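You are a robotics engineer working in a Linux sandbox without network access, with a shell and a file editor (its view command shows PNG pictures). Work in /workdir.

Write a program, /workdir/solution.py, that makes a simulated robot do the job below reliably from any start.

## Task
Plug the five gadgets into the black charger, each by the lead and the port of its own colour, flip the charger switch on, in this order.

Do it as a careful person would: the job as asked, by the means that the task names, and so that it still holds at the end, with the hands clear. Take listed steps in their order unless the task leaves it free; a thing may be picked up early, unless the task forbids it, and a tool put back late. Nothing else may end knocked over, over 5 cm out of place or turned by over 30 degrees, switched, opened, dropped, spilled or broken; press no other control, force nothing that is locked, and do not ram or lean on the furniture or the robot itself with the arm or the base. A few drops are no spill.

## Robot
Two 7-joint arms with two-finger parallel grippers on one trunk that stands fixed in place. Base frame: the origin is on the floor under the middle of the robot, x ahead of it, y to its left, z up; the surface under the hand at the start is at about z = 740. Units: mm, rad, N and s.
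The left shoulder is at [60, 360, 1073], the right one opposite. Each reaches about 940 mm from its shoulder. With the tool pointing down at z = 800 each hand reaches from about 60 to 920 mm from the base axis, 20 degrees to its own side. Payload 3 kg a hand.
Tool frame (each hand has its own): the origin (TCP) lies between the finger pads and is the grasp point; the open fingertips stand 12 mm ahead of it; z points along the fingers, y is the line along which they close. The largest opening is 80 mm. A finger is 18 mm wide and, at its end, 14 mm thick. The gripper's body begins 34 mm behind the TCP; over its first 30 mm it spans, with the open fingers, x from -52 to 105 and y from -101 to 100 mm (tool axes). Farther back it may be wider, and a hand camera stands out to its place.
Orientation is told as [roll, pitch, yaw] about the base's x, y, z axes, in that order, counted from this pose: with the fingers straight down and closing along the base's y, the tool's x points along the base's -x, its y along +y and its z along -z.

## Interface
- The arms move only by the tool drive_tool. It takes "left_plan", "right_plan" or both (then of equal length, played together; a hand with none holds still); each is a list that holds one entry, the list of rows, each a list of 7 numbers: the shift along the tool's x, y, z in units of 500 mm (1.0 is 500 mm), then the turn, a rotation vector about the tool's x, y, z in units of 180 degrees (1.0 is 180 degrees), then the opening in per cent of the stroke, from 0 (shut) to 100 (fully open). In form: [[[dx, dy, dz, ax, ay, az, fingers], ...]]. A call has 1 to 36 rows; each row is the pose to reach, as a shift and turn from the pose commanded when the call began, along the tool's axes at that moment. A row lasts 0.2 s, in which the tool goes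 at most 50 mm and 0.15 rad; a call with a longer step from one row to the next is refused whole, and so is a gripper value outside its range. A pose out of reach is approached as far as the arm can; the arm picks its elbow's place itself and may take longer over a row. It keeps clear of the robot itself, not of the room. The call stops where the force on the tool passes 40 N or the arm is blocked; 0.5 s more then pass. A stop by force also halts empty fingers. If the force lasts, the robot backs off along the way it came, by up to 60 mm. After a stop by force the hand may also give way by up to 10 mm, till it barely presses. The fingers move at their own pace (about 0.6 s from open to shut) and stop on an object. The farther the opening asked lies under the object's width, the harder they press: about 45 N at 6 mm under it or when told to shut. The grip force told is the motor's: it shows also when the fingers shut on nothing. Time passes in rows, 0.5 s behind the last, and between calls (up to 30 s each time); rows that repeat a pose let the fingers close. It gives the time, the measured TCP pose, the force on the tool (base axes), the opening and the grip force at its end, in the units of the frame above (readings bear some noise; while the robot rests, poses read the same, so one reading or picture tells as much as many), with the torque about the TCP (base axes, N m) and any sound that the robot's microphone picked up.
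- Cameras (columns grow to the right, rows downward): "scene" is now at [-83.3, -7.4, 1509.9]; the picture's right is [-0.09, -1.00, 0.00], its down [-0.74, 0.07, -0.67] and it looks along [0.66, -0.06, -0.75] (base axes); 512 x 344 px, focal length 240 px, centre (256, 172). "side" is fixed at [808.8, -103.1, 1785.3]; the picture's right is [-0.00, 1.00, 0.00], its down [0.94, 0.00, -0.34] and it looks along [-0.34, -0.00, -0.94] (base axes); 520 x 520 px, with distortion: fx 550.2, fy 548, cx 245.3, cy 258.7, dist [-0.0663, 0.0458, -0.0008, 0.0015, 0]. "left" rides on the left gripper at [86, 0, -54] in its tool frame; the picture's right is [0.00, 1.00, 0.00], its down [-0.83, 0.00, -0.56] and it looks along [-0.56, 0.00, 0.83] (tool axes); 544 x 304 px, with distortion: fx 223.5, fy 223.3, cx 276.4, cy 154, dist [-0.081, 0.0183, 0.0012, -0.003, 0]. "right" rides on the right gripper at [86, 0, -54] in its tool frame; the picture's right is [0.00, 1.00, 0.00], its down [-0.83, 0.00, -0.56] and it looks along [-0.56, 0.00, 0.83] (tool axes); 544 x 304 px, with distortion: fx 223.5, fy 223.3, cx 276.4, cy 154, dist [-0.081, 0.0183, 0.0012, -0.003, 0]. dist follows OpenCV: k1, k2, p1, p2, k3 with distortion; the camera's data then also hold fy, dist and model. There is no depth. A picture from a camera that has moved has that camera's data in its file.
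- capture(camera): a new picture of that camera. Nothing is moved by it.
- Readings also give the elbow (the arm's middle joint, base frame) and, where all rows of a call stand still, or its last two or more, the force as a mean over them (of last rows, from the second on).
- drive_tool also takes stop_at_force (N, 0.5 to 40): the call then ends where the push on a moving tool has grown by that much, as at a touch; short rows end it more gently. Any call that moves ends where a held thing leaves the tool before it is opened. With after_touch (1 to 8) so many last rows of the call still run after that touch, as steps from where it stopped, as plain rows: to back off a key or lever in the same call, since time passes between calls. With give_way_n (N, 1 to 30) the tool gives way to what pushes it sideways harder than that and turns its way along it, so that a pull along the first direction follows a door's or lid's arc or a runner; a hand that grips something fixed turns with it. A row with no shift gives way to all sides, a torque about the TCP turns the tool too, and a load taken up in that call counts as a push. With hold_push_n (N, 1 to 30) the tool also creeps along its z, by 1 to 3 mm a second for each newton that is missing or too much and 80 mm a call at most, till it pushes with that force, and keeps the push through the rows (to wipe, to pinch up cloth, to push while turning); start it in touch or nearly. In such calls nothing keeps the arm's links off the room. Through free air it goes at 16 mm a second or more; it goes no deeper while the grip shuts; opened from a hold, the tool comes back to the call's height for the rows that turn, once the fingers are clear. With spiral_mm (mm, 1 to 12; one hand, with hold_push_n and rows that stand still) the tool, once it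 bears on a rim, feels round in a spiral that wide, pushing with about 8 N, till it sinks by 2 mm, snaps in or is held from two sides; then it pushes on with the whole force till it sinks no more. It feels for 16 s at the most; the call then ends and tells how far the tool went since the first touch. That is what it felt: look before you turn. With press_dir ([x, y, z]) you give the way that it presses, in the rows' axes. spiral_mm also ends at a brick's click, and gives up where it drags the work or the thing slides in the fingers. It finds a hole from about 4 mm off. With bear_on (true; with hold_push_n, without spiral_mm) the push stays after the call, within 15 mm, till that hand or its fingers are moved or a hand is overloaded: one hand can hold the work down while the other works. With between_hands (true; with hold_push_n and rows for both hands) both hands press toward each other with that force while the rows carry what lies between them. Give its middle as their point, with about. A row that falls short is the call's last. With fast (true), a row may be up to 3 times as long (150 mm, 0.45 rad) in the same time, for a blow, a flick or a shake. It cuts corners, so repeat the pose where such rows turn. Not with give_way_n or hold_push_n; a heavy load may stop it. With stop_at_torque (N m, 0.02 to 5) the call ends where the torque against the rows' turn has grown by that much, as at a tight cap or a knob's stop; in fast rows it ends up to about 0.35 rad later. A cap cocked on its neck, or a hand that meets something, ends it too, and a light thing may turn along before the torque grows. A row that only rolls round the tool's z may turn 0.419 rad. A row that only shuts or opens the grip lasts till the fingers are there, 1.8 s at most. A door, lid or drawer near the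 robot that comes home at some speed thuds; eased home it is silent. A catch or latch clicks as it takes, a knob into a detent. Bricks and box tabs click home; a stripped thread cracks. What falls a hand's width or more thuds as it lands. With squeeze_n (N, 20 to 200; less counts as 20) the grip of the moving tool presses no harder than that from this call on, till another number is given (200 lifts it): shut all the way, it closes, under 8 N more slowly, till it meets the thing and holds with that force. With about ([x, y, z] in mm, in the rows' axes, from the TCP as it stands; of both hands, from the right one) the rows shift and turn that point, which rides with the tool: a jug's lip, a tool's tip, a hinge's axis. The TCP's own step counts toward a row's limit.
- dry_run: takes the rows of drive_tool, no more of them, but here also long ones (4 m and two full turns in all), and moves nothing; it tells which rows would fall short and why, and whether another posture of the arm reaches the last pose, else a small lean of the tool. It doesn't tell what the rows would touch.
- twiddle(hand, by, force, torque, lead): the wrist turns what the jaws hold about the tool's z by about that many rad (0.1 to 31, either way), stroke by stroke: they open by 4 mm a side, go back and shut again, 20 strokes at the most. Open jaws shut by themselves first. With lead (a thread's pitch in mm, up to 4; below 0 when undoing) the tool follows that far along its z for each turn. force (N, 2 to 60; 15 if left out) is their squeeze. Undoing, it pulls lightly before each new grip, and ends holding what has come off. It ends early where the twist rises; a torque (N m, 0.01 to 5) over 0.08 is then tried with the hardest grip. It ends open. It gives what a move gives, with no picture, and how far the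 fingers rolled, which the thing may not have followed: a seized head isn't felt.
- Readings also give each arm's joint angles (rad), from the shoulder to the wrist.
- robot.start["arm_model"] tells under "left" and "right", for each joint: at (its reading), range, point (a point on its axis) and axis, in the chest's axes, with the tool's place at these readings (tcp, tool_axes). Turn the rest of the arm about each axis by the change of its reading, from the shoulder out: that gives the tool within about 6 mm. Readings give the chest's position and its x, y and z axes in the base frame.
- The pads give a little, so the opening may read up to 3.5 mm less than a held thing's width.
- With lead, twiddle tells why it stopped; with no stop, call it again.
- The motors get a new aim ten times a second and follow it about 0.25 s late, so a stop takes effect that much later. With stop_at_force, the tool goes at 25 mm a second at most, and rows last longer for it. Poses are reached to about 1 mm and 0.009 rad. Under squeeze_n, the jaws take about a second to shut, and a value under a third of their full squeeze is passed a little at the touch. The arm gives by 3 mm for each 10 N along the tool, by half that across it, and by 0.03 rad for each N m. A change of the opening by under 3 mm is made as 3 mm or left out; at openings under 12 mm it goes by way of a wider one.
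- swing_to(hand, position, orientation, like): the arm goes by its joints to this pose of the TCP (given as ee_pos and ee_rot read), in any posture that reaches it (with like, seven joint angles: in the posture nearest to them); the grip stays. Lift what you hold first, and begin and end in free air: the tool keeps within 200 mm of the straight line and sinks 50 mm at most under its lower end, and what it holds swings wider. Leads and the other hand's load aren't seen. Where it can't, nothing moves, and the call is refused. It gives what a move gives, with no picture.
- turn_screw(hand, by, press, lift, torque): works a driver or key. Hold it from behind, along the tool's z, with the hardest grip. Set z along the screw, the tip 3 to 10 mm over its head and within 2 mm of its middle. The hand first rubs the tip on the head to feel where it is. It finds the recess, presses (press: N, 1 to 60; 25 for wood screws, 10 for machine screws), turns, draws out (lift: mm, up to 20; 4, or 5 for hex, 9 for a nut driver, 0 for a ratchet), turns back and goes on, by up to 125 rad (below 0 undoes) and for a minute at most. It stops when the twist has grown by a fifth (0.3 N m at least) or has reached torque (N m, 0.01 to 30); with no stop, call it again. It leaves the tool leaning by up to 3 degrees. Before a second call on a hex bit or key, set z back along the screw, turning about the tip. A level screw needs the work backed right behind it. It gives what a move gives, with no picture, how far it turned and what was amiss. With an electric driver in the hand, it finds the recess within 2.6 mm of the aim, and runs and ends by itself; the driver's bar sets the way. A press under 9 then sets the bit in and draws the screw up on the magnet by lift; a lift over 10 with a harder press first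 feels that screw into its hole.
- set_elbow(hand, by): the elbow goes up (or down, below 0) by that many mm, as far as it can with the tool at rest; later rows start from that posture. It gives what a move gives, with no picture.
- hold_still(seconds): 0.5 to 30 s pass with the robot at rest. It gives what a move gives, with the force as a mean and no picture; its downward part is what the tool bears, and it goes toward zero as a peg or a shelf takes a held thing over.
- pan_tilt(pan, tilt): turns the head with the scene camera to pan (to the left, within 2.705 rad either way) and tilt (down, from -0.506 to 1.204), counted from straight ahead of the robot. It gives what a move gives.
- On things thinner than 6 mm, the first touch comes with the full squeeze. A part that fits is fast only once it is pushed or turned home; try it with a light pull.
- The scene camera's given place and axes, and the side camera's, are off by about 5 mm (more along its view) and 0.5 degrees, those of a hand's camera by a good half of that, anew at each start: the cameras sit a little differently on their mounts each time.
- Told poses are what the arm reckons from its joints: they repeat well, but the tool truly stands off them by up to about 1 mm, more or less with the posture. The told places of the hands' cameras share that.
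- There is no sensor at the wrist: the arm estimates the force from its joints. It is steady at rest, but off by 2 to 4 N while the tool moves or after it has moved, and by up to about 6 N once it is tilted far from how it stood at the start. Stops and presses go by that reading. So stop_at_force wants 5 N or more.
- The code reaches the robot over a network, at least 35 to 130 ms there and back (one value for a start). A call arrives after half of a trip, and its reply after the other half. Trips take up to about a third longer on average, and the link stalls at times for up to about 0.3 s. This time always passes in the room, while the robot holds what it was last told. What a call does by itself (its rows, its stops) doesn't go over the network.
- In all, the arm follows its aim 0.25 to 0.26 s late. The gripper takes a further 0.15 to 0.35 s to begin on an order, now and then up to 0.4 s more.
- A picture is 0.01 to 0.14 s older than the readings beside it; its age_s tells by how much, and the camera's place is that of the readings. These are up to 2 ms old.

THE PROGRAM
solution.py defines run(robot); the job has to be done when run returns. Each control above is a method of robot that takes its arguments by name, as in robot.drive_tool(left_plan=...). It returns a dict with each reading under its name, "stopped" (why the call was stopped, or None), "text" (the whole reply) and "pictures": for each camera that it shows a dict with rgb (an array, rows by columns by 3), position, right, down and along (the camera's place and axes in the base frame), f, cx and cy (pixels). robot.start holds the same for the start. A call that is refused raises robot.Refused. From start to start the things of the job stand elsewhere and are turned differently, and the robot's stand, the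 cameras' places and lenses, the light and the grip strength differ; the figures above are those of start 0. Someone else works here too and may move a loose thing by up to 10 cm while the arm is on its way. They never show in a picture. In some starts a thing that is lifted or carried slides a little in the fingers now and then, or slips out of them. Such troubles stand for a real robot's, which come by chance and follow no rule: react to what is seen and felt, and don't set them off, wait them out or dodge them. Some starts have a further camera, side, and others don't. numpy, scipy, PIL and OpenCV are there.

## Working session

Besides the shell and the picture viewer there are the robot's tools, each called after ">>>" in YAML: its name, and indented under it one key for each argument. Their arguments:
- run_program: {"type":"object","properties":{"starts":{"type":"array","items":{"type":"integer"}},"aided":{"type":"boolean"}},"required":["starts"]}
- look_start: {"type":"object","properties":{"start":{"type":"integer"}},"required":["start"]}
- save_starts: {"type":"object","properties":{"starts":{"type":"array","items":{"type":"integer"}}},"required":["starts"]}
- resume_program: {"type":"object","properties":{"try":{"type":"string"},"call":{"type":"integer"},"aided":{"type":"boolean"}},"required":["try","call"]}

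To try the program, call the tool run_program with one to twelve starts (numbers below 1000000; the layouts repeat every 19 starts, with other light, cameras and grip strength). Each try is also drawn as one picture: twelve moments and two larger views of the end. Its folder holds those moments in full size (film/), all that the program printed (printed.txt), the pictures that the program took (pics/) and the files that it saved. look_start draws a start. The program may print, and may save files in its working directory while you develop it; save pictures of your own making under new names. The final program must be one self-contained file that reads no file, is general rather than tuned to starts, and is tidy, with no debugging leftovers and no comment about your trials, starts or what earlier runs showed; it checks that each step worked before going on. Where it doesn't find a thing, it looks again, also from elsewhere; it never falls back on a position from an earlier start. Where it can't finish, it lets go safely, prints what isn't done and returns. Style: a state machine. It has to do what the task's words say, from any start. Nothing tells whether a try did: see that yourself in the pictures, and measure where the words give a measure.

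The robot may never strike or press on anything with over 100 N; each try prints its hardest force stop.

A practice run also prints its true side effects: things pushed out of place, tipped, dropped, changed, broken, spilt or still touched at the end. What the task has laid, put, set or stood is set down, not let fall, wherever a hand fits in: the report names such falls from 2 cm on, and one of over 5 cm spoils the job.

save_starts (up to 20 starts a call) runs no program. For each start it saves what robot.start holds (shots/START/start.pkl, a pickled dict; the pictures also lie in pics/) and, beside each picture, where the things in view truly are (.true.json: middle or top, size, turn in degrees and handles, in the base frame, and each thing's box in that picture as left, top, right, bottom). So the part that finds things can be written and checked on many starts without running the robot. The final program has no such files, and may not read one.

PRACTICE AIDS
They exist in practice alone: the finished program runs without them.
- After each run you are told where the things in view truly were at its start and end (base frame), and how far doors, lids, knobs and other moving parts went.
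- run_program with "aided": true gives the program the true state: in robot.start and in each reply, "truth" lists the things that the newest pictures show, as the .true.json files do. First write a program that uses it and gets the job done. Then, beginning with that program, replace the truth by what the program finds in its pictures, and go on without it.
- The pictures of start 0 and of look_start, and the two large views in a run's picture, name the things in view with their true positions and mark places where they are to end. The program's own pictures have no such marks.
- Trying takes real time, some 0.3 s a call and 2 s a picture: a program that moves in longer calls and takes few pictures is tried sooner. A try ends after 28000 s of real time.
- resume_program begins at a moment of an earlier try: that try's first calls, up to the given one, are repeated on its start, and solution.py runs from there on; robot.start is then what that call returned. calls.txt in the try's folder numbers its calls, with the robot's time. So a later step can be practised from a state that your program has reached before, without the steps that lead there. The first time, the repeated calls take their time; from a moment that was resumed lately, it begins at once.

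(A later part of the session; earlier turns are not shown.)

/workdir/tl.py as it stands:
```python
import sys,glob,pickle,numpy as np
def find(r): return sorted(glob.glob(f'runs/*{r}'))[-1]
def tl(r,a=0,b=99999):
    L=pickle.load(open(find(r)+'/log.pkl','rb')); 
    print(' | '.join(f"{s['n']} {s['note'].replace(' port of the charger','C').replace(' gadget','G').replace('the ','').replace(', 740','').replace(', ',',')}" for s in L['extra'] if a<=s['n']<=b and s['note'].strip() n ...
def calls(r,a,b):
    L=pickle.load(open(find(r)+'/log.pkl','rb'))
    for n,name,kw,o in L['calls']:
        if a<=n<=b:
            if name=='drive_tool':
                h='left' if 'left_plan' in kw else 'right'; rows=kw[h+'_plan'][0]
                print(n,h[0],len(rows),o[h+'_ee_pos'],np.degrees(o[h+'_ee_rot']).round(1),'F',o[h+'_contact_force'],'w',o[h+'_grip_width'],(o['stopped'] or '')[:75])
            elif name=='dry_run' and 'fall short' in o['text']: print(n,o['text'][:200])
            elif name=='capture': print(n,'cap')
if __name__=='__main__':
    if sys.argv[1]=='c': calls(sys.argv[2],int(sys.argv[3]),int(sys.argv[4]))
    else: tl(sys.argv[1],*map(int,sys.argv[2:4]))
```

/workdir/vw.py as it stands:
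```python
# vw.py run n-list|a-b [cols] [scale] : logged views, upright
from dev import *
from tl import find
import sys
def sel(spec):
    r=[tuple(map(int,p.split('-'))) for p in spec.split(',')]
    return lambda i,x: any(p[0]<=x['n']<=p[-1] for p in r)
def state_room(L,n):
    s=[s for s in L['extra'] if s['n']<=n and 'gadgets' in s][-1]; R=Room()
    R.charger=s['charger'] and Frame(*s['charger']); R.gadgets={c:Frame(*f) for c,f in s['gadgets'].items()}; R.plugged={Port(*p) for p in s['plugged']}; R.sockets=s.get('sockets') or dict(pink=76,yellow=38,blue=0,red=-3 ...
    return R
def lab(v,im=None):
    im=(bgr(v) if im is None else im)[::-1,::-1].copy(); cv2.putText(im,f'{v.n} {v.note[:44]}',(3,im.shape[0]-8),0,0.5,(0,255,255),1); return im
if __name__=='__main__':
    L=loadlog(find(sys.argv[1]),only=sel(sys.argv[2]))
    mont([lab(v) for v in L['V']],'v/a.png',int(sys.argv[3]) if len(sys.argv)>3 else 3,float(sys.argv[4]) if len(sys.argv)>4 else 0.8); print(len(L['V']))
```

>>> run_program:
  starts: [228,229,230,231,233,236,238,239,240,241]

```text
start 228: the program ran to its end; ended at 2401 s after 1866 calls; force stops 1, the hardest at 40 N; side effects: none; picture: runs/020_start228/film.png
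truly, at the start (base frame, mm): green lead middle [464.0, 207.0, 742.0]; green plug middle [389.0, 91.0, 746.0], turned -114.0 degrees; green plug middle [427.0, 74.0, 746.0], turned -141.0 degrees; red lead middle [559.0, 144.0, 743.0]; red plug middle [475.0, 4.0, 746.0], turned 163.0 degrees; red plug middle [510.0, -11.0, 746.0], turned -156.0 degrees; yellow lead middle [592.0, 23.0, 744.0]; yellow plug middle [591.0, -109.0, 746.0], turned -167.0 degrees; yellow plug middle [632.0, -106.0, 746.0], turned 178.0 degrees; blue lead middle [436.0, -293.0, 742.0]; blue plug middle [430.0, -145.0, 746.0], turned 44.0 degrees; blue plug middle [472.0, -150.0, 746.0], turned 70.0 degrees; pink lead middle [519.0, -335.0, 742.0]; pink plug middle [512.0, -212.0, 746.0], turned 58.0 degrees; pink plug middle [554.0, -216.0, 746.0], turned 52.0 degrees; charger switch middle [707.0, -120.0, 797.0], turned to -9.0 degrees (shut -9.0, open 9.0)
truly, at the end (base frame, mm): green lead middle [548.0, -228.0, 754.0]; green plug middle [650.0, -126.0, 768.0], turned -91.0 degrees; green plug middle [660.0, -327.0, 768.0], turned -94.0 degrees; red lead middle [580.0, -246.0, 753.0]; red plug middle [650.0, -88.0, 768.0], turned 179.0 degrees; red plug middle [656.0, -462.0, 768.0], turned -90.0 degrees; yellow lead middle [556.0, -139.0, 754.0]; yellow plug middle [666.0, -224.0, 768.0], turned -120.0 degrees; yellow plug middle [650.0, -12.0, 768.0], turned -89.0 degrees; blue lead middle [595.0, -57.0, 765.0]; blue plug middle [648.0, 149.0, 782.0], turned 84.0 degrees; blue plug middle [649.0, -50.0, 767.0], turned 167.0 degrees; pink lead middle [539.0, 56.0, 752.0]; pink plug middle [650.0, 26.0, 768.0], turned 147.0 degrees; pink plug middle [653.0, 97.0, 768.0],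 turned -145.0 degrees; charger switch middle [707.0, -120.0, 797.0], turned to -9.0 degrees (shut -9.0, open 9.0)
truly, parts that move: charger switch turns from -9 (shut) to 9 (open) degrees: -9 at the start, -9 to -9 on the way, -9 at the end
188 The yellow plug isn't where it was.
197 The yellow plug isn't where it was.
209 The yellow plug isn't where it was.
221 The yellow plug isn't where it was.
485 The fingers didn't get the yellow plug alone.
707 The right hand was stopped on its way.
748 The left hand was stopped on its way.
785 The pink gadget can't be brought to the batten.
816 The blue gadget can't be brought to the batten.
917 A gadget isn't where it was.
1010 The right hand has no free path.
1146 There is no plug in the blue gadget.
1203 The left hand was stopped on its way.
1240 The left hand was stopped on its way.
1277 The left hand was stopped on its way.
1314 The left hand was stopped on its way.
1348 The blue gadget isn't where it was.
1382 The blue gadget isn't where it was.
1416 The blue gadget isn't where it was.
1450 The blue gadget isn't where it was.
1487 The left hand was stopped on its way.
1524 The left hand was stopped on its way.
1561 The left hand was stopped on its way.
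1600 The left hand was stopped on its way.
1640 The left hand was stopped on its way.
1674 The blue gadget isn't where it was.
1711 The left hand was stopped on its way.
1750 The left hand was stopped on its way.
1789 The left hand was stopped on its way.
1829 The left hand was stopped on its way.
1864 The blue gadget isn't where it was.
1866 Not done: the blue gadget has no plug in it; the charger isn't switched on.

start 229: the program ran to its end; ended at 2235 s after 1568 calls; force stops 2, the hardest at 40 N; side effects: none; picture: runs/020_start229/film.png
truly, at the start (base frame, mm): green lead middle [412.0, 244.0, 742.0]; green plug middle [353.0, 119.0, 746.0], turned -107.0 degrees; green plug middle [393.0, 107.0, 746.0], turned -134.0 degrees; red lead middle [506.0, 322.0, 742.0]; red plug middle [465.0, 177.0, 746.0], turned -112.0 degrees; red plug middle [501.0, 156.0, 746.0], turned -164.0 degrees; yellow lead middle [549.0, 181.0, 742.0]; yellow plug middle [544.0, 46.0, 746.0], turned 83.0 degrees; yellow plug middle [581.0, 64.0, 746.0], turned -100.0 degrees; blue lead middle [494.0, -105.0, 746.0]; blue plug middle [440.0, 30.0, 746.0], turned -64.0 degrees; blue plug middle [481.0, 40.0, 746.0], turned 115.0 degrees; pink lead middle [455.0, -154.0, 742.0]; pink plug middle [485.0, -34.0, 746.0], turned -100.0 degrees; pink plug middle [523.0, -51.0, 746.0], turned 159.0 degrees; charger switch middle [707.0, -20.0, 797.0], turned to -9.0 degrees (shut -9.0, open 9.0)
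truly, at the end (base frame, mm): green lead middle [541.0, -123.0, 751.0]; green plug middle [650.0, -26.0, 768.0], turned -109.0 degrees; green plug middle [660.0, -218.0, 768.0], turned -168.0 degrees; red lead middle [594.0, -134.0, 755.0]; red plug middle [656.0, -366.0, 768.0], turned -89.0 degrees; red plug middle [650.0, 12.0, 768.0], turned -165.0 degrees; yellow lead middle [563.0, -30.0, 755.0]; yellow plug middle [649.0, 88.0, 768.0], turned -141.0 degrees; yellow plug middle [666.0, -128.0, 768.0], turned -48.0 degrees; blue lead middle [559.0, 9.0, 754.0]; blue plug middle [599.0, 178.0, 767.0], turned -149.0 degrees; blue plug middle [649.0, 50.0, 768.0], turned -138.0 degrees; pink lead middle [577.0, 93.0, 748.0]; pink plug middle [660.0, 188.0, 756.0], turned -155.0 degrees; pink plug middle [649.0, 126.0, 768.0], turned 120.0 degrees; charger switch middle [707.0, -20.0, 797.0], turned to -9.0 degrees (shut -9.0, open 9.0)
truly, parts that move: charger switch turns from -9 (shut) to 9 (open) degrees: -9 at the start, -9 to -9 on the way, -9 at the end
402 The fingers didn't get the pink plug alone.
591 A yellow plug is hard to get at.
597 A yellow plug is hard to get at.
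603 A yellow plug is hard to get at.
609 A yellow plug is hard to get at.
615 A yellow plug is hard to get at.
621 A yellow plug is hard to get at.
627 A yellow plug is hard to get at.
724 The fingers didn't get the red plug alone.
902 A yellow plug is hard to get at.
902 There is no room for the hand.
939 A yellow plug is hard to get at.
939 There is no room for the hand.
984 A yellow plug is hard to get at.
1005 The fingers have no room at the yellow plug.
1037 The fingers didn't get the yellow plug alone.
1164 The pink gadget isn't where it was.
1197 The left hand was stopped on its way.
1241 The pink gadget met something on its way.
1253 The fingers didn't get the pink gadget.
1283 Gadgets not found: pink.
1311 Gadgets not found: pink.
1339 Gadgets not found: pink.
1367 Gadgets not found: pink.
1395 Gadgets not found: pink.
1423 Gadgets not found: pink.
1451 Gadgets not found: pink.
1482 Gadgets not found: pink.
1510 Gadgets not found: pink.
1538 Gadgets not found: pink.
1566 Gadgets not found: pink.
1568 Not done: the charger isn't switched on.

start 230: the program ran to its end; ended at 1295 s after 834 calls; force stops 0; side effects: none; picture: runs/020_start230/film.png
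truly, at the start (base frame, mm): green lead middle [545.0, 196.0, 742.0]; green plug middle [448.0, 97.0, 746.0], turned -125.0 degrees; green plug middle [482.0, 73.0, 746.0], turned -152.0 degrees; red lead middle [630.0, 50.0, 743.0]; red plug middle [554.0, -87.0, 746.0], turned -97.0 degrees; red plug middle [593.0, -101.0, 746.0], turned -109.0 degrees; yellow lead middle [627.0, 140.0, 742.0]; yellow plug middle [597.0, 13.0, 746.0], turned -143.0 degrees; yellow plug middle [638.0, 6.0, 746.0], turned 147.0 degrees; blue lead middle [465.0, -385.0, 742.0]; blue plug middle [453.0, -237.0, 746.0], turned 46.0 degrees; blue plug middle [495.0, -240.0, 746.0], turned 73.0 degrees; pink lead middle [550.0, -296.0, 742.0]; pink plug middle [523.0, -176.0, 746.0], turned 68.0 degrees; pink plug middle [565.0, -174.0, 746.0], turned 62.0 degrees; charger switch middle [757.0, -170.0, 797.0], turned to -9.0 degrees (shut -9.0, open 9.0)
truly, at the end (base frame, mm): green lead middle [594.0, -284.0, 752.0]; green plug middle [699.0, -176.0, 768.0], turned -103.0 degrees; green plug middle [710.0, -389.0, 768.0], turned -166.0 degrees; red lead middle [577.0, -314.0, 749.0]; red plug middle [706.0, -516.0, 768.0], turned -151.0 degrees; red plug middle [700.0, -138.0, 768.0], turned -137.0 degrees; yellow lead middle [613.0, -177.0, 752.0]; yellow plug middle [700.0, -62.0, 768.0], turned -94.0 degrees; yellow plug middle [716.0, -291.0, 768.0], turned -127.0 degrees; blue lead middle [587.0, 43.0, 758.0]; blue plug middle [700.0, -100.0, 768.0], turned 90.0 degrees; blue plug middle [698.0, 198.0, 768.0], turned 147.0 degrees; pink lead middle [596.0, 36.0, 752.0]; pink plug middle [700.0, -24.0, 768.0], turned -120.0 degrees; pink plug middle [710.0, 78.0, 768.0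], turned -107.0 degrees; charger switch middle [757.0, -170.0, 797.0], turned to 9.0 degrees (shut -9.0, open 9.0)
truly, parts that move: charger switch turns from -9 (shut) to 9 (open) degrees: -9 at the start, -9 to 9 on the way, 9 at the end
476 There is no room for the hand.
621 The fingers have no room at the red plug.
633 The fingers have no room at the red plug.
834 All is plugged in and on.

start 231: the program ran to its end; ended at 1365 s after 882 calls; force stops 0; side effects: none; picture: runs/020_start231/film.png
truly, at the start (base frame, mm): green lead middle [420.0, 155.0, 742.0]; green plug middle [375.0, 24.0, 746.0], turned -100.0 degrees; green plug middle [417.0, 17.0, 746.0], turned -127.0 degrees; red lead middle [512.0, 284.0, 742.0]; red plug middle [450.0, 133.0, 746.0], turned -150.0 degrees; red plug middle [491.0, 122.0, 746.0], turned -91.0 degrees; yellow lead middle [585.0, 206.0, 742.0]; yellow plug middle [579.0, 76.0, 746.0], turned -120.0 degrees; yellow plug middle [621.0, 75.0, 746.0], turned 164.0 degrees; blue lead middle [405.0, -236.0, 742.0]; blue plug middle [438.0, -91.0, 746.0], turned 29.0 degrees; blue plug middle [477.0, -107.0, 746.0], turned 55.0 degrees; pink lead middle [557.0, -171.0, 742.0]; pink plug middle [562.0, -48.0, 746.0], turned 53.0 degrees; pink plug middle [603.0, -57.0, 746.0], turned 47.0 degrees; charger switch middle [707.0, -70.0, 797.0], turned to -9.0 degrees (shut -9.0, open 9.0)
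truly, at the end (base frame, mm): green lead middle [546.0, -189.0, 757.0]; green plug middle [660.0, -285.0, 768.0], turned -82.0 degrees; green plug middle [650.0, -76.0, 768.0], turned -159.0 degrees; red lead middle [526.0, -200.0, 749.0]; red plug middle [656.0, -402.0, 768.0], turned -176.0 degrees; red plug middle [650.0, -38.0, 768.0], turned 176.0 degrees; yellow lead middle [561.0, -81.0, 750.0]; yellow plug middle [650.0, 38.0, 768.0], turned -144.0 degrees; yellow plug middle [666.0, -185.0, 768.0], turned -26.0 degrees; blue lead middle [606.0, 95.0, 759.0]; blue plug middle [649.0, 0.0, 768.0], turned -63.0 degrees; blue plug middle [647.0, 282.0, 768.0], turned 169.0 degrees; pink lead middle [536.0, 133.0, 751.0]; pink plug middle [660.0, 176.0, 768.0], turned -163.0 degrees; pink plug middle [650.0, 76.0, 768.0], turned 176.0 degrees; charger switch middle [707.0, -70.0, 797.0], turned to 9.0 degrees (shut -9.0, open 9.0)
truly, parts that move: charger switch turns from -9 (shut) to 9 (open) degrees: -9 at the start, -9 to 9 on the way, 9 at the end
882 All is plugged in and on.

start 233: the program ran to its end; ended at 2671 s after 1812 calls; force stops 2, the hardest at 40 N; side effects: none; picture: runs/020_start233/film.png
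truly, at the start (base frame, mm): green lead middle [409.0, 245.0, 742.0]; green plug middle [359.0, 116.0, 746.0], turned 80.0 degrees; green plug middle [400.0, 107.0, 746.0], turned -128.0 degrees; red lead middle [414.0, 160.0, 744.0]; red plug middle [430.0, 1.0, 746.0], turned -159.0 degrees; red plug middle [470.0, 11.0, 746.0], turned -99.0 degrees; yellow lead middle [517.0, 142.0, 742.0]; yellow plug middle [519.0, 9.0, 746.0], turned -100.0 degrees; yellow plug middle [561.0, 17.0, 746.0], turned -107.0 degrees; blue lead middle [385.0, -229.0, 742.0]; blue plug middle [422.0, -85.0, 746.0], turned 27.0 degrees; blue plug middle [461.0, -102.0, 746.0], turned 54.0 degrees; pink lead middle [584.0, -220.0, 742.0]; pink plug middle [508.0, -123.0, 746.0], turned 93.0 degrees; pink plug middle [545.0, -103.0, 746.0], turned 87.0 degrees; charger switch middle [707.0, -70.0, 797.0], turned to -9.0 degrees (shut -9.0, open 9.0)
truly, at the end (base frame, mm): green lead middle [436.0, -108.0, 754.0]; green plug middle [299.0, -111.0, 610.0], turned -108.0 degrees; green plug middle [649.0, -76.0, 767.0], turned -90.0 degrees; red lead middle [550.0, -225.0, 752.0]; red plug middle [649.0, -38.0, 767.0], turned -160.0 degrees; red plug middle [656.0, -404.0, 768.0], turned -127.0 degrees; yellow lead middle [602.0, -103.0, 752.0]; yellow plug middle [650.0, 38.0, 768.0], turned 83.0 degrees; yellow plug middle [664.0, -185.0, 768.0], turned -162.0 degrees; blue lead middle [528.0, 155.0, 749.0]; blue plug middle [648.0, 310.0, 768.0], turned -153.0 degrees; blue plug middle [650.0, 0.0, 768.0], turned 159.0 degrees; pink lead middle [547.0, 144.0, 752.0]; pink plug middle [650.0, 76.0, 768.0], turned -155.0 degrees; pink plug middle [660.0, 199.0, 768.0], turned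 136.0 degrees; charger switch middle [707.0, -70.0, 797.0], turned to -9.0 degrees (shut -9.0, open 9.0)
truly, parts that move: charger switch turns from -9 (shut) to 9 (open) degrees: -9 at the start, -9 to -9 on the way, -9 at the end
88 The yellow gadget met something on its way.
104 The yellow gadget met something on its way.
532 The fingers have no room at the yellow plug.
690 The yellow plug isn't where it was.
954 No green plug shows.
965 The right hand was stopped on its way.
1012 No green plug shows.
1024 The left hand was stopped on its way.
1070 No green plug shows.
1082 The left hand was stopped on its way.
1131 No green plug shows.
1143 The left hand was stopped on its way.
1191 No green plug shows.
1203 The left hand was stopped on its way.
1253 There is no plug in the green port of the charger.
1294 The fingers didn't get the green plug alone.
1414 No green plug shows.
1443 No green plug shows.
1454 The right hand was stopped on its way.
1502 No green plug shows.
1520 A gadget isn't where it was.
1566 No green plug shows.
1594 No green plug shows.
1620 No green plug shows.
1648 No green plug shows.
1674 No green plug shows.
1702 No green plug shows.
1728 No green plug shows.
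1756 No green plug shows.
1782 No green plug shows.
1810 No green plug shows.
1812 Not done: the green gadget has no plug in it; the charger isn't switched on.

start 236: the program ran to its end; ended at 2879 s after 1950 calls; force stops 0; side effects: none; picture: runs/020_start236/film.png
truly, at the start (base frame, mm): green lead middle [458.0, 305.0, 742.0]; green plug middle [445.0, 167.0, 746.0], turned -86.0 degrees; green plug middle [487.0, 170.0, 746.0], turned -113.0 degrees; red lead middle [585.0, 352.0, 742.0]; red plug middle [569.0, 189.0, 746.0], turned -134.0 degrees; red plug middle [611.0, 191.0, 746.0], turned -74.0 degrees; yellow lead middle [695.0, 200.0, 742.0]; yellow plug middle [645.0, 85.0, 746.0], turned -116.0 degrees; yellow plug middle [682.0, 65.0, 746.0], turned 111.0 degrees; blue lead middle [494.0, -87.0, 742.0]; blue plug middle [529.0, 57.0, 746.0], turned 28.0 degrees; blue plug middle [568.0, 41.0, 746.0], turned 55.0 degrees; pink lead middle [689.0, -236.0, 742.0]; pink plug middle [617.0, -141.0, 746.0], turned 111.0 degrees; pink plug middle [651.0, -116.0, 746.0], turned -108.0 degrees; charger switch middle [807.0, -20.0, 797.0], turned to -9.0 degrees (shut -9.0, open 9.0)
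truly, at the end (base frame, mm): green lead middle [576.0, -68.0, 749.0]; green plug middle [614.0, -238.0, 747.0], turned -50.0 degrees; green plug middle [743.0, -28.0, 769.0], turned -60.0 degrees; red lead middle [647.0, -179.0, 754.0]; red plug middle [756.0, -370.0, 768.0], turned 57.0 degrees; red plug middle [749.0, 12.0, 767.0], turned 39.0 degrees; yellow lead middle [653.0, -18.0, 752.0]; yellow plug middle [750.0, 88.0, 768.0], turned -107.0 degrees; yellow plug middle [765.0, -123.0, 768.0], turned -116.0 degrees; blue lead middle [684.0, 173.0, 758.0]; blue plug middle [749.0, 50.0, 768.0], turned 13.0 degrees; blue plug middle [748.0, 368.0, 768.0], turned 128.0 degrees; pink lead middle [639.0, 198.0, 750.0]; pink plug middle [760.0, 237.0, 768.0], turned 153.0 degrees; pink plug middle [750.0, 126.0, 768.0], turned -159.0 degrees; charger switch middle [807.0, -20.0, 797.0], turned to -9.0 degrees (shut -9.0, open 9.0)
truly, parts that move: charger switch turns from -9 (shut) to 9 (open) degrees: -9 at the start, -9 to -9 on the way, -9 at the end
650 The fingers have no room at the red plug.
672 The fingers have no room at the red plug.
741 The fingers have no room at the red plug.
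855 No green plug shows.
866 The right hand was stopped on its way.
913 No green plug shows.
925 The left hand was stopped on its way.
971 No green plug shows.
983 The left hand was stopped on its way.
1032 No green plug shows.
1044 The left hand was stopped on its way.
1091 No green plug shows.
1103 The left hand was stopped on its way.
1152 No green plug shows.
1164 The left hand was stopped on its way.
1212 There is no plug in the green port of the charger.
1238 A green plug is hard to get at.
1328 No green plug shows.
1374 There is no plug in the green port of the charger.
1401 The left hand was stopped on its way.
1455 The right hand was stopped on its way.
1533 The green plug won't lie free.
1569 The fingers didn't get the green plug alone.
1670 The right hand was stopped on its way.
1726 The fingers didn't get the green plug alone.
1759 The fingers didn't get the green plug alone.
1792 The fingers didn't get the green plug alone.
1823 The left hand was stopped on its way.
1879 The fingers didn't get the green plug alone.
1912 The fingers didn't get the green plug alone.
1947 The fingers didn't get the green plug alone.
1950 Not done: the green port of the charger has no plug in it; the green gadget has no plug in it; the charger isn't switched on.

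start 238: the program ran to its end; ended at 3030 s after 1969 calls; force stops 0; side effects: none; picture: runs/020_start238/film.png
truly, at the start (base frame, mm): green lead middle [452.0, 301.0, 742.0]; green plug middle [477.0, 165.0, 746.0], turned -145.0 degrees; green plug middle [517.0, 178.0, 746.0], turned -135.0 degrees; red lead middle [672.0, 433.0, 743.0]; red plug middle [635.0, 276.0, 746.0], turned -146.0 degrees; red plug middle [675.0, 270.0, 746.0], turned -49.0 degrees; yellow lead middle [662.0, 335.0, 743.0]; yellow plug middle [656.0, 201.0, 746.0], turned -173.0 degrees; yellow plug middle [698.0, 207.0, 746.0], turned 166.0 degrees; blue lead middle [472.0, -96.0, 742.0]; blue plug middle [536.0, 37.0, 746.0], turned 32.0 degrees; blue plug middle [571.0, 14.0, 746.0], turned 81.0 degrees; pink lead middle [583.0, -58.0, 742.0]; pink plug middle [624.0, 58.0, 746.0], turned 35.0 degrees; pink plug middle [661.0, 38.0, 746.0], turned 27.0 degrees; charger switch middle [807.0, 30.0, 797.0], turned to -9.0 degrees (shut -9.0, open 9.0)
truly, at the end (base frame, mm): green lead middle [675.0, -119.0, 757.0]; green plug middle [760.0, -188.0, 768.0], turned -90.0 degrees; green plug middle [750.0, 24.0, 768.0], turned 122.0 degrees; red lead middle [637.0, -118.0, 751.0]; red plug middle [749.0, 62.0, 768.0], turned -136.0 degrees; red plug middle [756.0, -307.0, 768.0], turned -103.0 degrees; yellow lead middle [642.0, 22.0, 750.0]; yellow plug middle [766.0, -84.0, 768.0], turned 160.0 degrees; yellow plug middle [750.0, 138.0, 768.0], turned -106.0 degrees; blue lead middle [656.0, 254.0, 752.0]; blue plug middle [750.0, 100.0, 768.0], turned -95.0 degrees; blue plug middle [747.0, 411.0, 768.0], turned -111.0 degrees; pink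 lead middle [639.0, 245.0, 749.0]; pink plug middle [760.0, 295.0, 768.0], turned 134.0 degrees; pink plug middle [750.0, 176.0, 768.0], turned -164.0 degrees; charger switch middle [807.0, 30.0, 797.0], turned to 9.0 degrees (shut -9.0, open 9.0)
truly, parts that move: charger switch turns from -9 (shut) to 9 (open) degrees: -9 at the start, -9 to 9 on the way, 9 at the end
355 The blue plug isn't where it was.
364 The blue plug isn't where it was.
618 The blue plug won't lie free.
891 The fingers didn't get the red plug alone.
917 There is no room for the hand.
1063 No green plug shows.
1074 The right hand was stopped on its way.
1121 A gadget isn't where it was.
1167 No green plug shows.
1179 The left hand was stopped on its way.
1225 No green plug shows.
1237 The left hand was stopped on its way.
1286 No green plug shows.
1298 The left hand was stopped on its way.
1347 No green plug shows.
1358 The left hand was stopped on its way.
1422 No green plug shows.
1433 The left hand was stopped on its way.
1478 No green plug shows.
1522 There is no plug in the green port of the charger.
1595 The green plug won't lie free.
1623 The fingers have no room at the green plug.
1702 The green plug won't lie free.
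1740 The fingers didn't get the green plug alone.
1776 The fingers have no room at the green plug.
1969 All is plugged in and on.

start 239: the program ran to its end; ended at 1381 s after 865 calls; force stops 0; side effects: none; picture: runs/020_start239/film.png
truly, at the start (base frame, mm): green lead middle [486.0, 77.0, 746.0]; green plug middle [426.0, -44.0, 746.0], turned -104.0 degrees; green plug middle [466.0, -55.0, 746.0], turned -104.0 degrees; red lead middle [442.0, 181.0, 742.0]; red plug middle [488.0, 25.0, 746.0], turned -78.0 degrees; red plug middle [527.0, 42.0, 746.0], turned 41.0 degrees; yellow lead middle [645.0, 112.0, 742.0]; yellow plug middle [643.0, -6.0, 746.0], turned -85.0 degrees; yellow plug middle [683.0, -17.0, 746.0], turned 167.0 degrees; blue lead middle [592.0, -169.0, 742.0]; blue plug middle [553.0, -26.0, 746.0], turned -91.0 degrees; blue plug middle [595.0, -22.0, 746.0], turned 143.0 degrees; pink lead middle [612.0, -272.0, 743.0]; pink plug middle [592.0, -153.0, 746.0], turned 80.0 degrees; pink plug middle [632.0, -148.0, 746.0], turned -3.0 degrees; charger switch middle [757.0, -120.0, 797.0], turned to -9.0 degrees (shut -9.0, open 9.0)
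truly, at the end (base frame, mm): green lead middle [602.0, -238.0, 758.0]; green plug middle [710.0, -342.0, 768.0], turned -172.0 degrees; green plug middle [700.0, -126.0, 768.0], turned -167.0 degrees; red lead middle [587.0, -277.0, 759.0]; red plug middle [699.0, -88.0, 768.0], turned 167.0 degrees; red plug middle [706.0, -470.0, 768.0], turned -101.0 degrees; yellow lead middle [645.0, -151.0, 753.0]; yellow plug middle [713.0, -234.0, 768.0], turned 90.0 degrees; yellow plug middle [700.0, -12.0, 768.0], turned -133.0 degrees; blue lead middle [642.0, 42.0, 758.0]; blue plug middle [700.0, -50.0, 768.0], turned 118.0 degrees; blue plug middle [698.0, 226.0, 768.0], turned -163.0 degrees; pink lead middle [597.0, 48.0, 751.0]; pink plug middle [709.0, 121.0, 768.0], turned -173.0 degrees; pink plug middle [700.0, 26.0, 768.0], turned -163.0 degrees; charger switch middle [757.0, -120.0, 797.0], turned to 9.0 degrees (shut -9.0, open 9.0)
truly, parts that move: charger switch turns from -9 (shut) to 9 (open) degrees: -9 at the start, -9 to 9 on the way, 9 at the end
525 The fingers didn't get the yellow plug alone.
865 All is plugged in and on.

start 240: the program ran to its end; ended at 1956 s after 3661 calls; force stops 0; side effects: none; picture: runs/020_start240/film.png
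truly, at the start (base frame, mm): green lead middle [431.0, 402.0, 742.0]; green plug middle [391.0, 270.0, 746.0], turned -98.0 degrees; green plug middle [433.0, 263.0, 746.0], turned -125.0 degrees; red lead middle [475.0, 299.0, 742.0]; red plug middle [439.0, 138.0, 746.0], turned 178.0 degrees; red plug middle [480.0, 142.0, 746.0], turned -100.0 degrees; yellow lead middle [617.0, 318.0, 742.0]; yellow plug middle [572.0, 207.0, 746.0], turned -104.0 degrees; yellow plug middle [606.0, 182.0, 746.0], turned 129.0 degrees; blue lead middle [363.0, -137.0, 742.0]; blue plug middle [369.0, 11.0, 746.0], turned 39.0 degrees; blue plug middle [411.0, 3.0, 746.0], turned 66.0 degrees; pink lead middle [586.0, -175.0, 742.0]; pink plug middle [586.0, -52.0, 746.0], turned 55.0 degrees; pink plug middle [627.0, -59.0, 746.0], turned 49.0 degrees; charger switch middle [707.0, 30.0, 797.0], turned to -9.0 degrees (shut -9.0, open 9.0)
truly, at the end (base frame, mm): green lead middle [534.0, -53.0, 758.0]; green plug middle [650.0, 24.0, 768.0], turned -156.0 degrees; green plug middle [660.0, -177.0, 768.0], turned 162.0 degrees; red lead middle [523.0, -99.0, 748.0]; red plug middle [656.0, -292.0, 767.0], turned -161.0 degrees; red plug middle [650.0, 62.0, 768.0], turned -160.0 degrees; yellow lead middle [555.0, 29.0, 752.0]; yellow plug middle [649.0, 138.0, 768.0], turned -160.0 degrees; yellow plug middle [665.0, -70.0, 769.0], turned -2.0 degrees; blue lead middle [580.0, 212.0, 758.0]; blue plug middle [650.0, 100.0, 768.0], turned 141.0 degrees; blue plug middle [647.0, 406.0, 768.0], turned -162.0 degrees; pink lead middle [544.0, 230.0, 750.0]; pink plug middle [650.0, 176.0, 768.0], turned -147.0 degrees; pink plug middle [660.0, 266.0, 768.0], turned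 -144.0 degrees; charger switch middle [707.0, 30.0, 797.0], turned to 1.0 degrees (shut -9.0, open 9.0)
truly, parts that move: charger switch turns from -9 (shut) to 9 (open) degrees: -9 at the start, -9 to 1 on the way, 1 at the end
836 The left hand has no free path.
1117 The left hand has no free path.
1329 The left hand has no free path.
1472 The left hand has no free path.
1615 The left hand has no free path.
1758 The left hand has no free path.
1867 The left hand has no free path.
1976 The left hand has no free path.
2085 The left hand has no free path.
2194 The left hand has no free path.
2303 The left hand has no free path.
2412 The left hand has no free path.
2521 The left hand has no free path.
2630 The left hand has no free path.
2687 The left hand has no free path.
2744 The left hand has no free path.
2801 The left hand has no free path.
2858 The left hand has no free path.
2898 The left hand has no free path.
2938 The left hand has no free path.
2978 The left hand has no free path.
3018 The left hand has no free path.
3058 The left hand has no free path.
3098 The left hand has no free path.
3138 The left hand has no free path.
3177 The left hand has no free path.
3216 The left hand has no free path.
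3255 The left hand has no free path.
3294 The left hand has no free path.
3340 The fingers have no room at the yellow plug.
3661 All is plugged in and on.

start 241: the program ran to its end; ended at 1571 s after 1066 calls; force stops 0; side effects: none; picture: runs/020_start241/film.png
truly, at the start (base frame, mm): green lead middle [433.0, 215.0, 741.0]; green plug middle [478.0, 84.0, 746.0], turned -139.0 degrees; green plug middle [515.0, 103.0, 746.0], turned -152.0 degrees; red lead middle [583.0, 123.0, 742.0]; red plug middle [575.0, -40.0, 746.0], turned -131.0 degrees; red plug middle [616.0, -37.0, 746.0], turned -72.0 degrees; yellow lead middle [645.0, 186.0, 742.0]; yellow plug middle [643.0, 53.0, 746.0], turned -102.0 degrees; yellow plug middle [684.0, 59.0, 746.0], turned -109.0 degrees; blue lead middle [479.0, -327.0, 742.0]; blue plug middle [548.0, -196.0, 746.0], turned 26.0 degrees; blue plug middle [582.0, -221.0, 746.0], turned 58.0 degrees; pink lead middle [671.0, -252.0, 742.0]; pink plug middle [617.0, -142.0, 746.0], turned 87.0 degrees; pink plug middle [657.0, -129.0, 746.0], turned 0.0 degrees; charger switch middle [807.0, -120.0, 797.0], turned to -9.0 degrees (shut -9.0, open 9.0)
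truly, at the end (base frame, mm): green lead middle [646.0, -230.0, 754.0]; green plug middle [750.0, -126.0, 768.0], turned -129.0 degrees; green plug middle [760.0, -342.0, 768.0], turned -99.0 degrees; red lead middle [634.0, -264.0, 759.0]; red plug middle [749.0, -88.0, 768.0], turned -168.0 degrees; red plug middle [756.0, -441.0, 768.0], turned 95.0 degrees; yellow lead middle [659.0, -128.0, 753.0]; yellow plug middle [750.0, -12.0, 768.0], turned 162.0 degrees; yellow plug middle [766.0, -235.0, 768.0], turned -156.0 degrees; blue lead middle [630.0, 110.0, 749.0]; blue plug middle [748.0, 270.0, 768.0], turned 150.0 degrees; blue plug middle [750.0, -50.0, 768.0], turned 133.0 degrees; pink lead middle [638.0, 87.0, 752.0]; pink plug middle [759.0, 115.0, 768.0], turned -48.0 degrees; pink plug middle [750.0, 26.0, 768.0], turned -141.0 degrees; charger switch middle [808.0, -120.0, 797.0], turned to 9.0 degrees (shut -9.0, open 9.0)
truly, parts that move: charger switch turns from -9 (shut) to 9 (open) degrees: -9 at the start, -9 to 9 on the way, 9 at the end
69 The pink gadget didn't slide.
158 The pink gadget didn't slide.
385 The pink plug won't lie free.
814 There is no room for the hand.
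1066 All is plugged in and on.
```

```bash
cd /workdir; cp -r src src_v20; python tl.py 020_start228 0 1250 3000; echo; python tl.py 020_start229 0 1290 3300; echo; python top.py 020_start228 0-1150 4
```

```text
0 survey  | 30 push green right | 45 push red right | 58 push yellow right | 75 push blue left | 90 push pink left | 107 push blue left | 124 identify  | 127 sort  | 136 shelve green 2 | 153 sort  | 159 shelve red 2 | 176 sort  | 185 shelve yellow 2 | 185 pick yellowC [488,215,-61] left | 188 !! The yellow plug isn't where it was. | 188 sort  | 194 shelve yellow 2 | 194 pick yellowC [491,211,-61] left | 197 !! The yellow plug isn't where it was. | 197 sort  | 203 shelve yellow 2 | 206 pick yellowC [518,151,110] left | 209 !! The yellow plug isn't where it was. | 209 sort  | 215 shelve yellow 2 | 218 pick yellowC [519,149,110] left | 221 !! The yellow plug isn't where it was. | 221 sort  | 227 sort  | 236 shelve blue 2 | 253 sort  | 259 shelve pink 2 | 276 sort  | 288 pick pinkG [559,-33,31] right | 300 insert pinkG [24,0,0,-5,1] | 333 pick pinkC [517,36,-92] right | 348 insert pinkC [24,0,0,-5,1] | 375 pick blueG [523,-135,56] right | 387 insert blueG [28,0,0,-8,1] | 417 pick blueC [562,-161,-78] right | 429 lay blueC [564,-162,-77] [15,10,0,-3,1] | 435 pick blueC [582,-35,30] right | 446 insert blueC [24,0,0,-5,1] | 476 pick yellowC [532,124,-73] left | 485 !! The fingers didn't get yellow plug alone. | 485 tow yellowC [537,64,-77] | 507 pick yellowC [594,-79,-30] left | 518 insert yellowC [24,0,0,-5,1] | 547 pick yellowG [561,-100,-65] left | 558 lay yellowG [559,-99,-65] [15,0,0,-3,1] | 564 pick yellowG [567,-200,-55] right | 579 lay yellowG [573,-192,-68] [15,10,0,-3,1] | 585 pick yellowG [582,-290,-55] right | 598 insert yellowG [28,0,0,-8,1] | 631 pick redC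 [466,286,-81] left | 642 lay redC [464,286,-81] [15,0,0,-10,4] | 648 pick redC [567,-110,-55] right | 662 insert redC [24,0,0,-5,1] | 692 pick redG [537,242,-41] right | 705 lay redG [546,234,-39] [15,0,0,-10,1] | 707 !! The right hand was stopped on its way. | 707 recover  | 710 survey  | 740 carry blue left | 748 !! The left hand was stopped on its way. | 748 recover  | 749 survey  | 780 carry blue left | 785 !! The pinkG can't be brought to batten. | 785 survey  | 816 !! The blueG can't be brought to batten. | 816 survey  | 851 pick redG [585,-151,-58] left | 864 lay redG [584,-153,-56] [15,10,0,-3,1] | 870 pick redG [582,-290,-55] right | 885 insert redG [24,0,0,-5,1] | 917 !! AG isn't where it was. | 917 recover  | 918 survey  | 954 pick greenC [343,322,-65] right | 967 insert greenC [17,0,0,-5,1] | 1000 pick greenG [447,240,93] right | 1010 !! The right hand has no free path. | 1010 recover  | 1011 survey  | 1046 pick greenG [447,239,93] left | 1059 lay greenG [451,238,92] [15,0,0,-3,1] | 1065 pick greenG [507,-290,-55] right | 1078 insert greenG [28,0,0,-8,1] | 1102 inspect  | 1146 !! There is no plug in blueG. | 1152 push blue left | 1164 push blue left | 1179 push blue left | 1194 carry blue left | 1203 !! The left hand was stopped on its way. | 1203 recover  | 1204 survey  | 1232 carry blue left | 1240 !! The left hand was stopped on its way. | 1240 recover  | 1241 survey  wall 2796

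0 survey  | 30 push red right | 43 push green right | 59 push blue left | 76 push pink left | 93 carry yellow right | 112 push yellow right | 126 identify  | 129 sort  | 138 shelve red 2 | 155 sort  | 164 shelve green 2 | 181 sort  | 187 shelve yellow 2 | 204 sort  | 210 shelve red 2 | 227 sort  | 233 shelve red 2 | 250 sort  | 256 shelve red 2 | 256 pick redC [470,384,-129] left | 267 lay redC [473,385,-127] [15,0,0,-3,1] | 273 sort  | 279 sort  | 288 shelve blue 2 | 305 sort  | 311 shelve pink 2 | 329 sort  | 343 pick pinkG [492,109,19] left | 354 insert pinkG [24,0,0,-5,1] | 393 pick pinkC [573,80,-48] left | 402 !! The fingers didn't get pink plug alone. | 402 tow pinkC [573,82,-48] | 423 pick pinkC [577,2,-54] left | 434 insert pinkC [24,0,0,-5,1] | 464 pick blueG [498,-52,53] left | 477 insert blueG [24,0,0,-5,1] | 512 pick blueC [554,-82,-84] left | 523 insert blueC [24,0,0,-5,1] | 553 pick yellowC [557,438,-66] left | 564 insert yellowC [24,0,0,-5,1] | 591 !! A yellow plug is hard to get at. | 591 tow yellowG [668,402,58] | 597 !! A yellow plug is hard to get at. | 597 tow yellowG [669,404,58] | 603 !! A yellow plug is hard to get at. | 603 tow yellowG [668,402,58] | 609 !! A yellow plug is hard to get at. | 609 tow yellowG [667,402,60] | 615 !! A yellow plug is hard to get at. | 615 tow yellowG [668,403,57] | 621 !! A yellow plug is hard to get at. | 621 tow yellowG [667,402,57] | 627 !! A yellow plug is hard to get at. | 627 tow yellowG [667,402,61] | 633 pick redC [542,456,-110] left | 644 lay redC [542,456,-110] [15,0,0,4,1] | 650 pick redC [568,-11,-55] left | 661 lay redC [559,4,-77] [15,0,0,4,1] | 667 pick redC [568,-86,-55] left | 678 insert redC [24,0,0,-5,1] | 710 pick redG [576,124,80] left | 724 !! The fingers didn't get red plug alone. | 724 tow redG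 [575,120,-109] | 750 pick redG [539,-212,-47] right | 764 insert redG [24,0,0,-5,1] | 796 pick greenC [340,411,-69] left | 807 lay greenC [341,412,-69] [15,-10,0,-3,1] | 813 pick greenC [508,-11,-55] right | 827 insert greenC [24,0,0,-5,1] | 857 pick greenG [439,333,93] right | 869 insert greenG [28,0,0,-8,1] | 902 !! A yellow plug is hard to get at. | 902 tow yellowG [619,346,-115] | 902 !! There is no room for hand. | 902 recover  | 903 survey  | 939 !! A yellow plug is hard to get at. | 939 tow yellowG [618,347,-109] | 939 !! There is no room for hand. | 939 recover  | 940 survey  | 984 !! A yellow plug is hard to get at. | 984 tow yellowG [619,347,-113] | 1002 pick yellowG [618,337,-107] left | 1005 !! The fingers have no room at yellow plug. | 1005 tow yellowG [622,350,75] | 1024 pick yellowG [619,334,-104] left | 1037 !! The fingers didn't get yellow plug alone. | 1037 tow yellowG [619,334,78] | 1057 pick yellowG [623,334,66] left | 1068 lay yellowG [628,340,66] [15,-10,0,-10,4] | 1074 pick yellowG [508,-11,-55] right | 1088 lay yellowG [503,-16,-87] [15,0,0,4,1] | 1094 pick yellowG [508,-221,-55] right | 1108 insert yellowG [28,0,0,-8,1] | 1132 inspect  | 1164 !! The pinkG isn't where it was. | 1164 recover  | 1165 survey  | 1193 carry pink left | 1197 !! The left hand was stopped on its way. | 1197 recover  | 1198 survey  | 1226 carry pink left | 1241 !! The pinkG met something on its way. | 1246 carry pink left | 1253 !! The fingers didn't get pinkG. | 1253 recover wall 2851

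25
```

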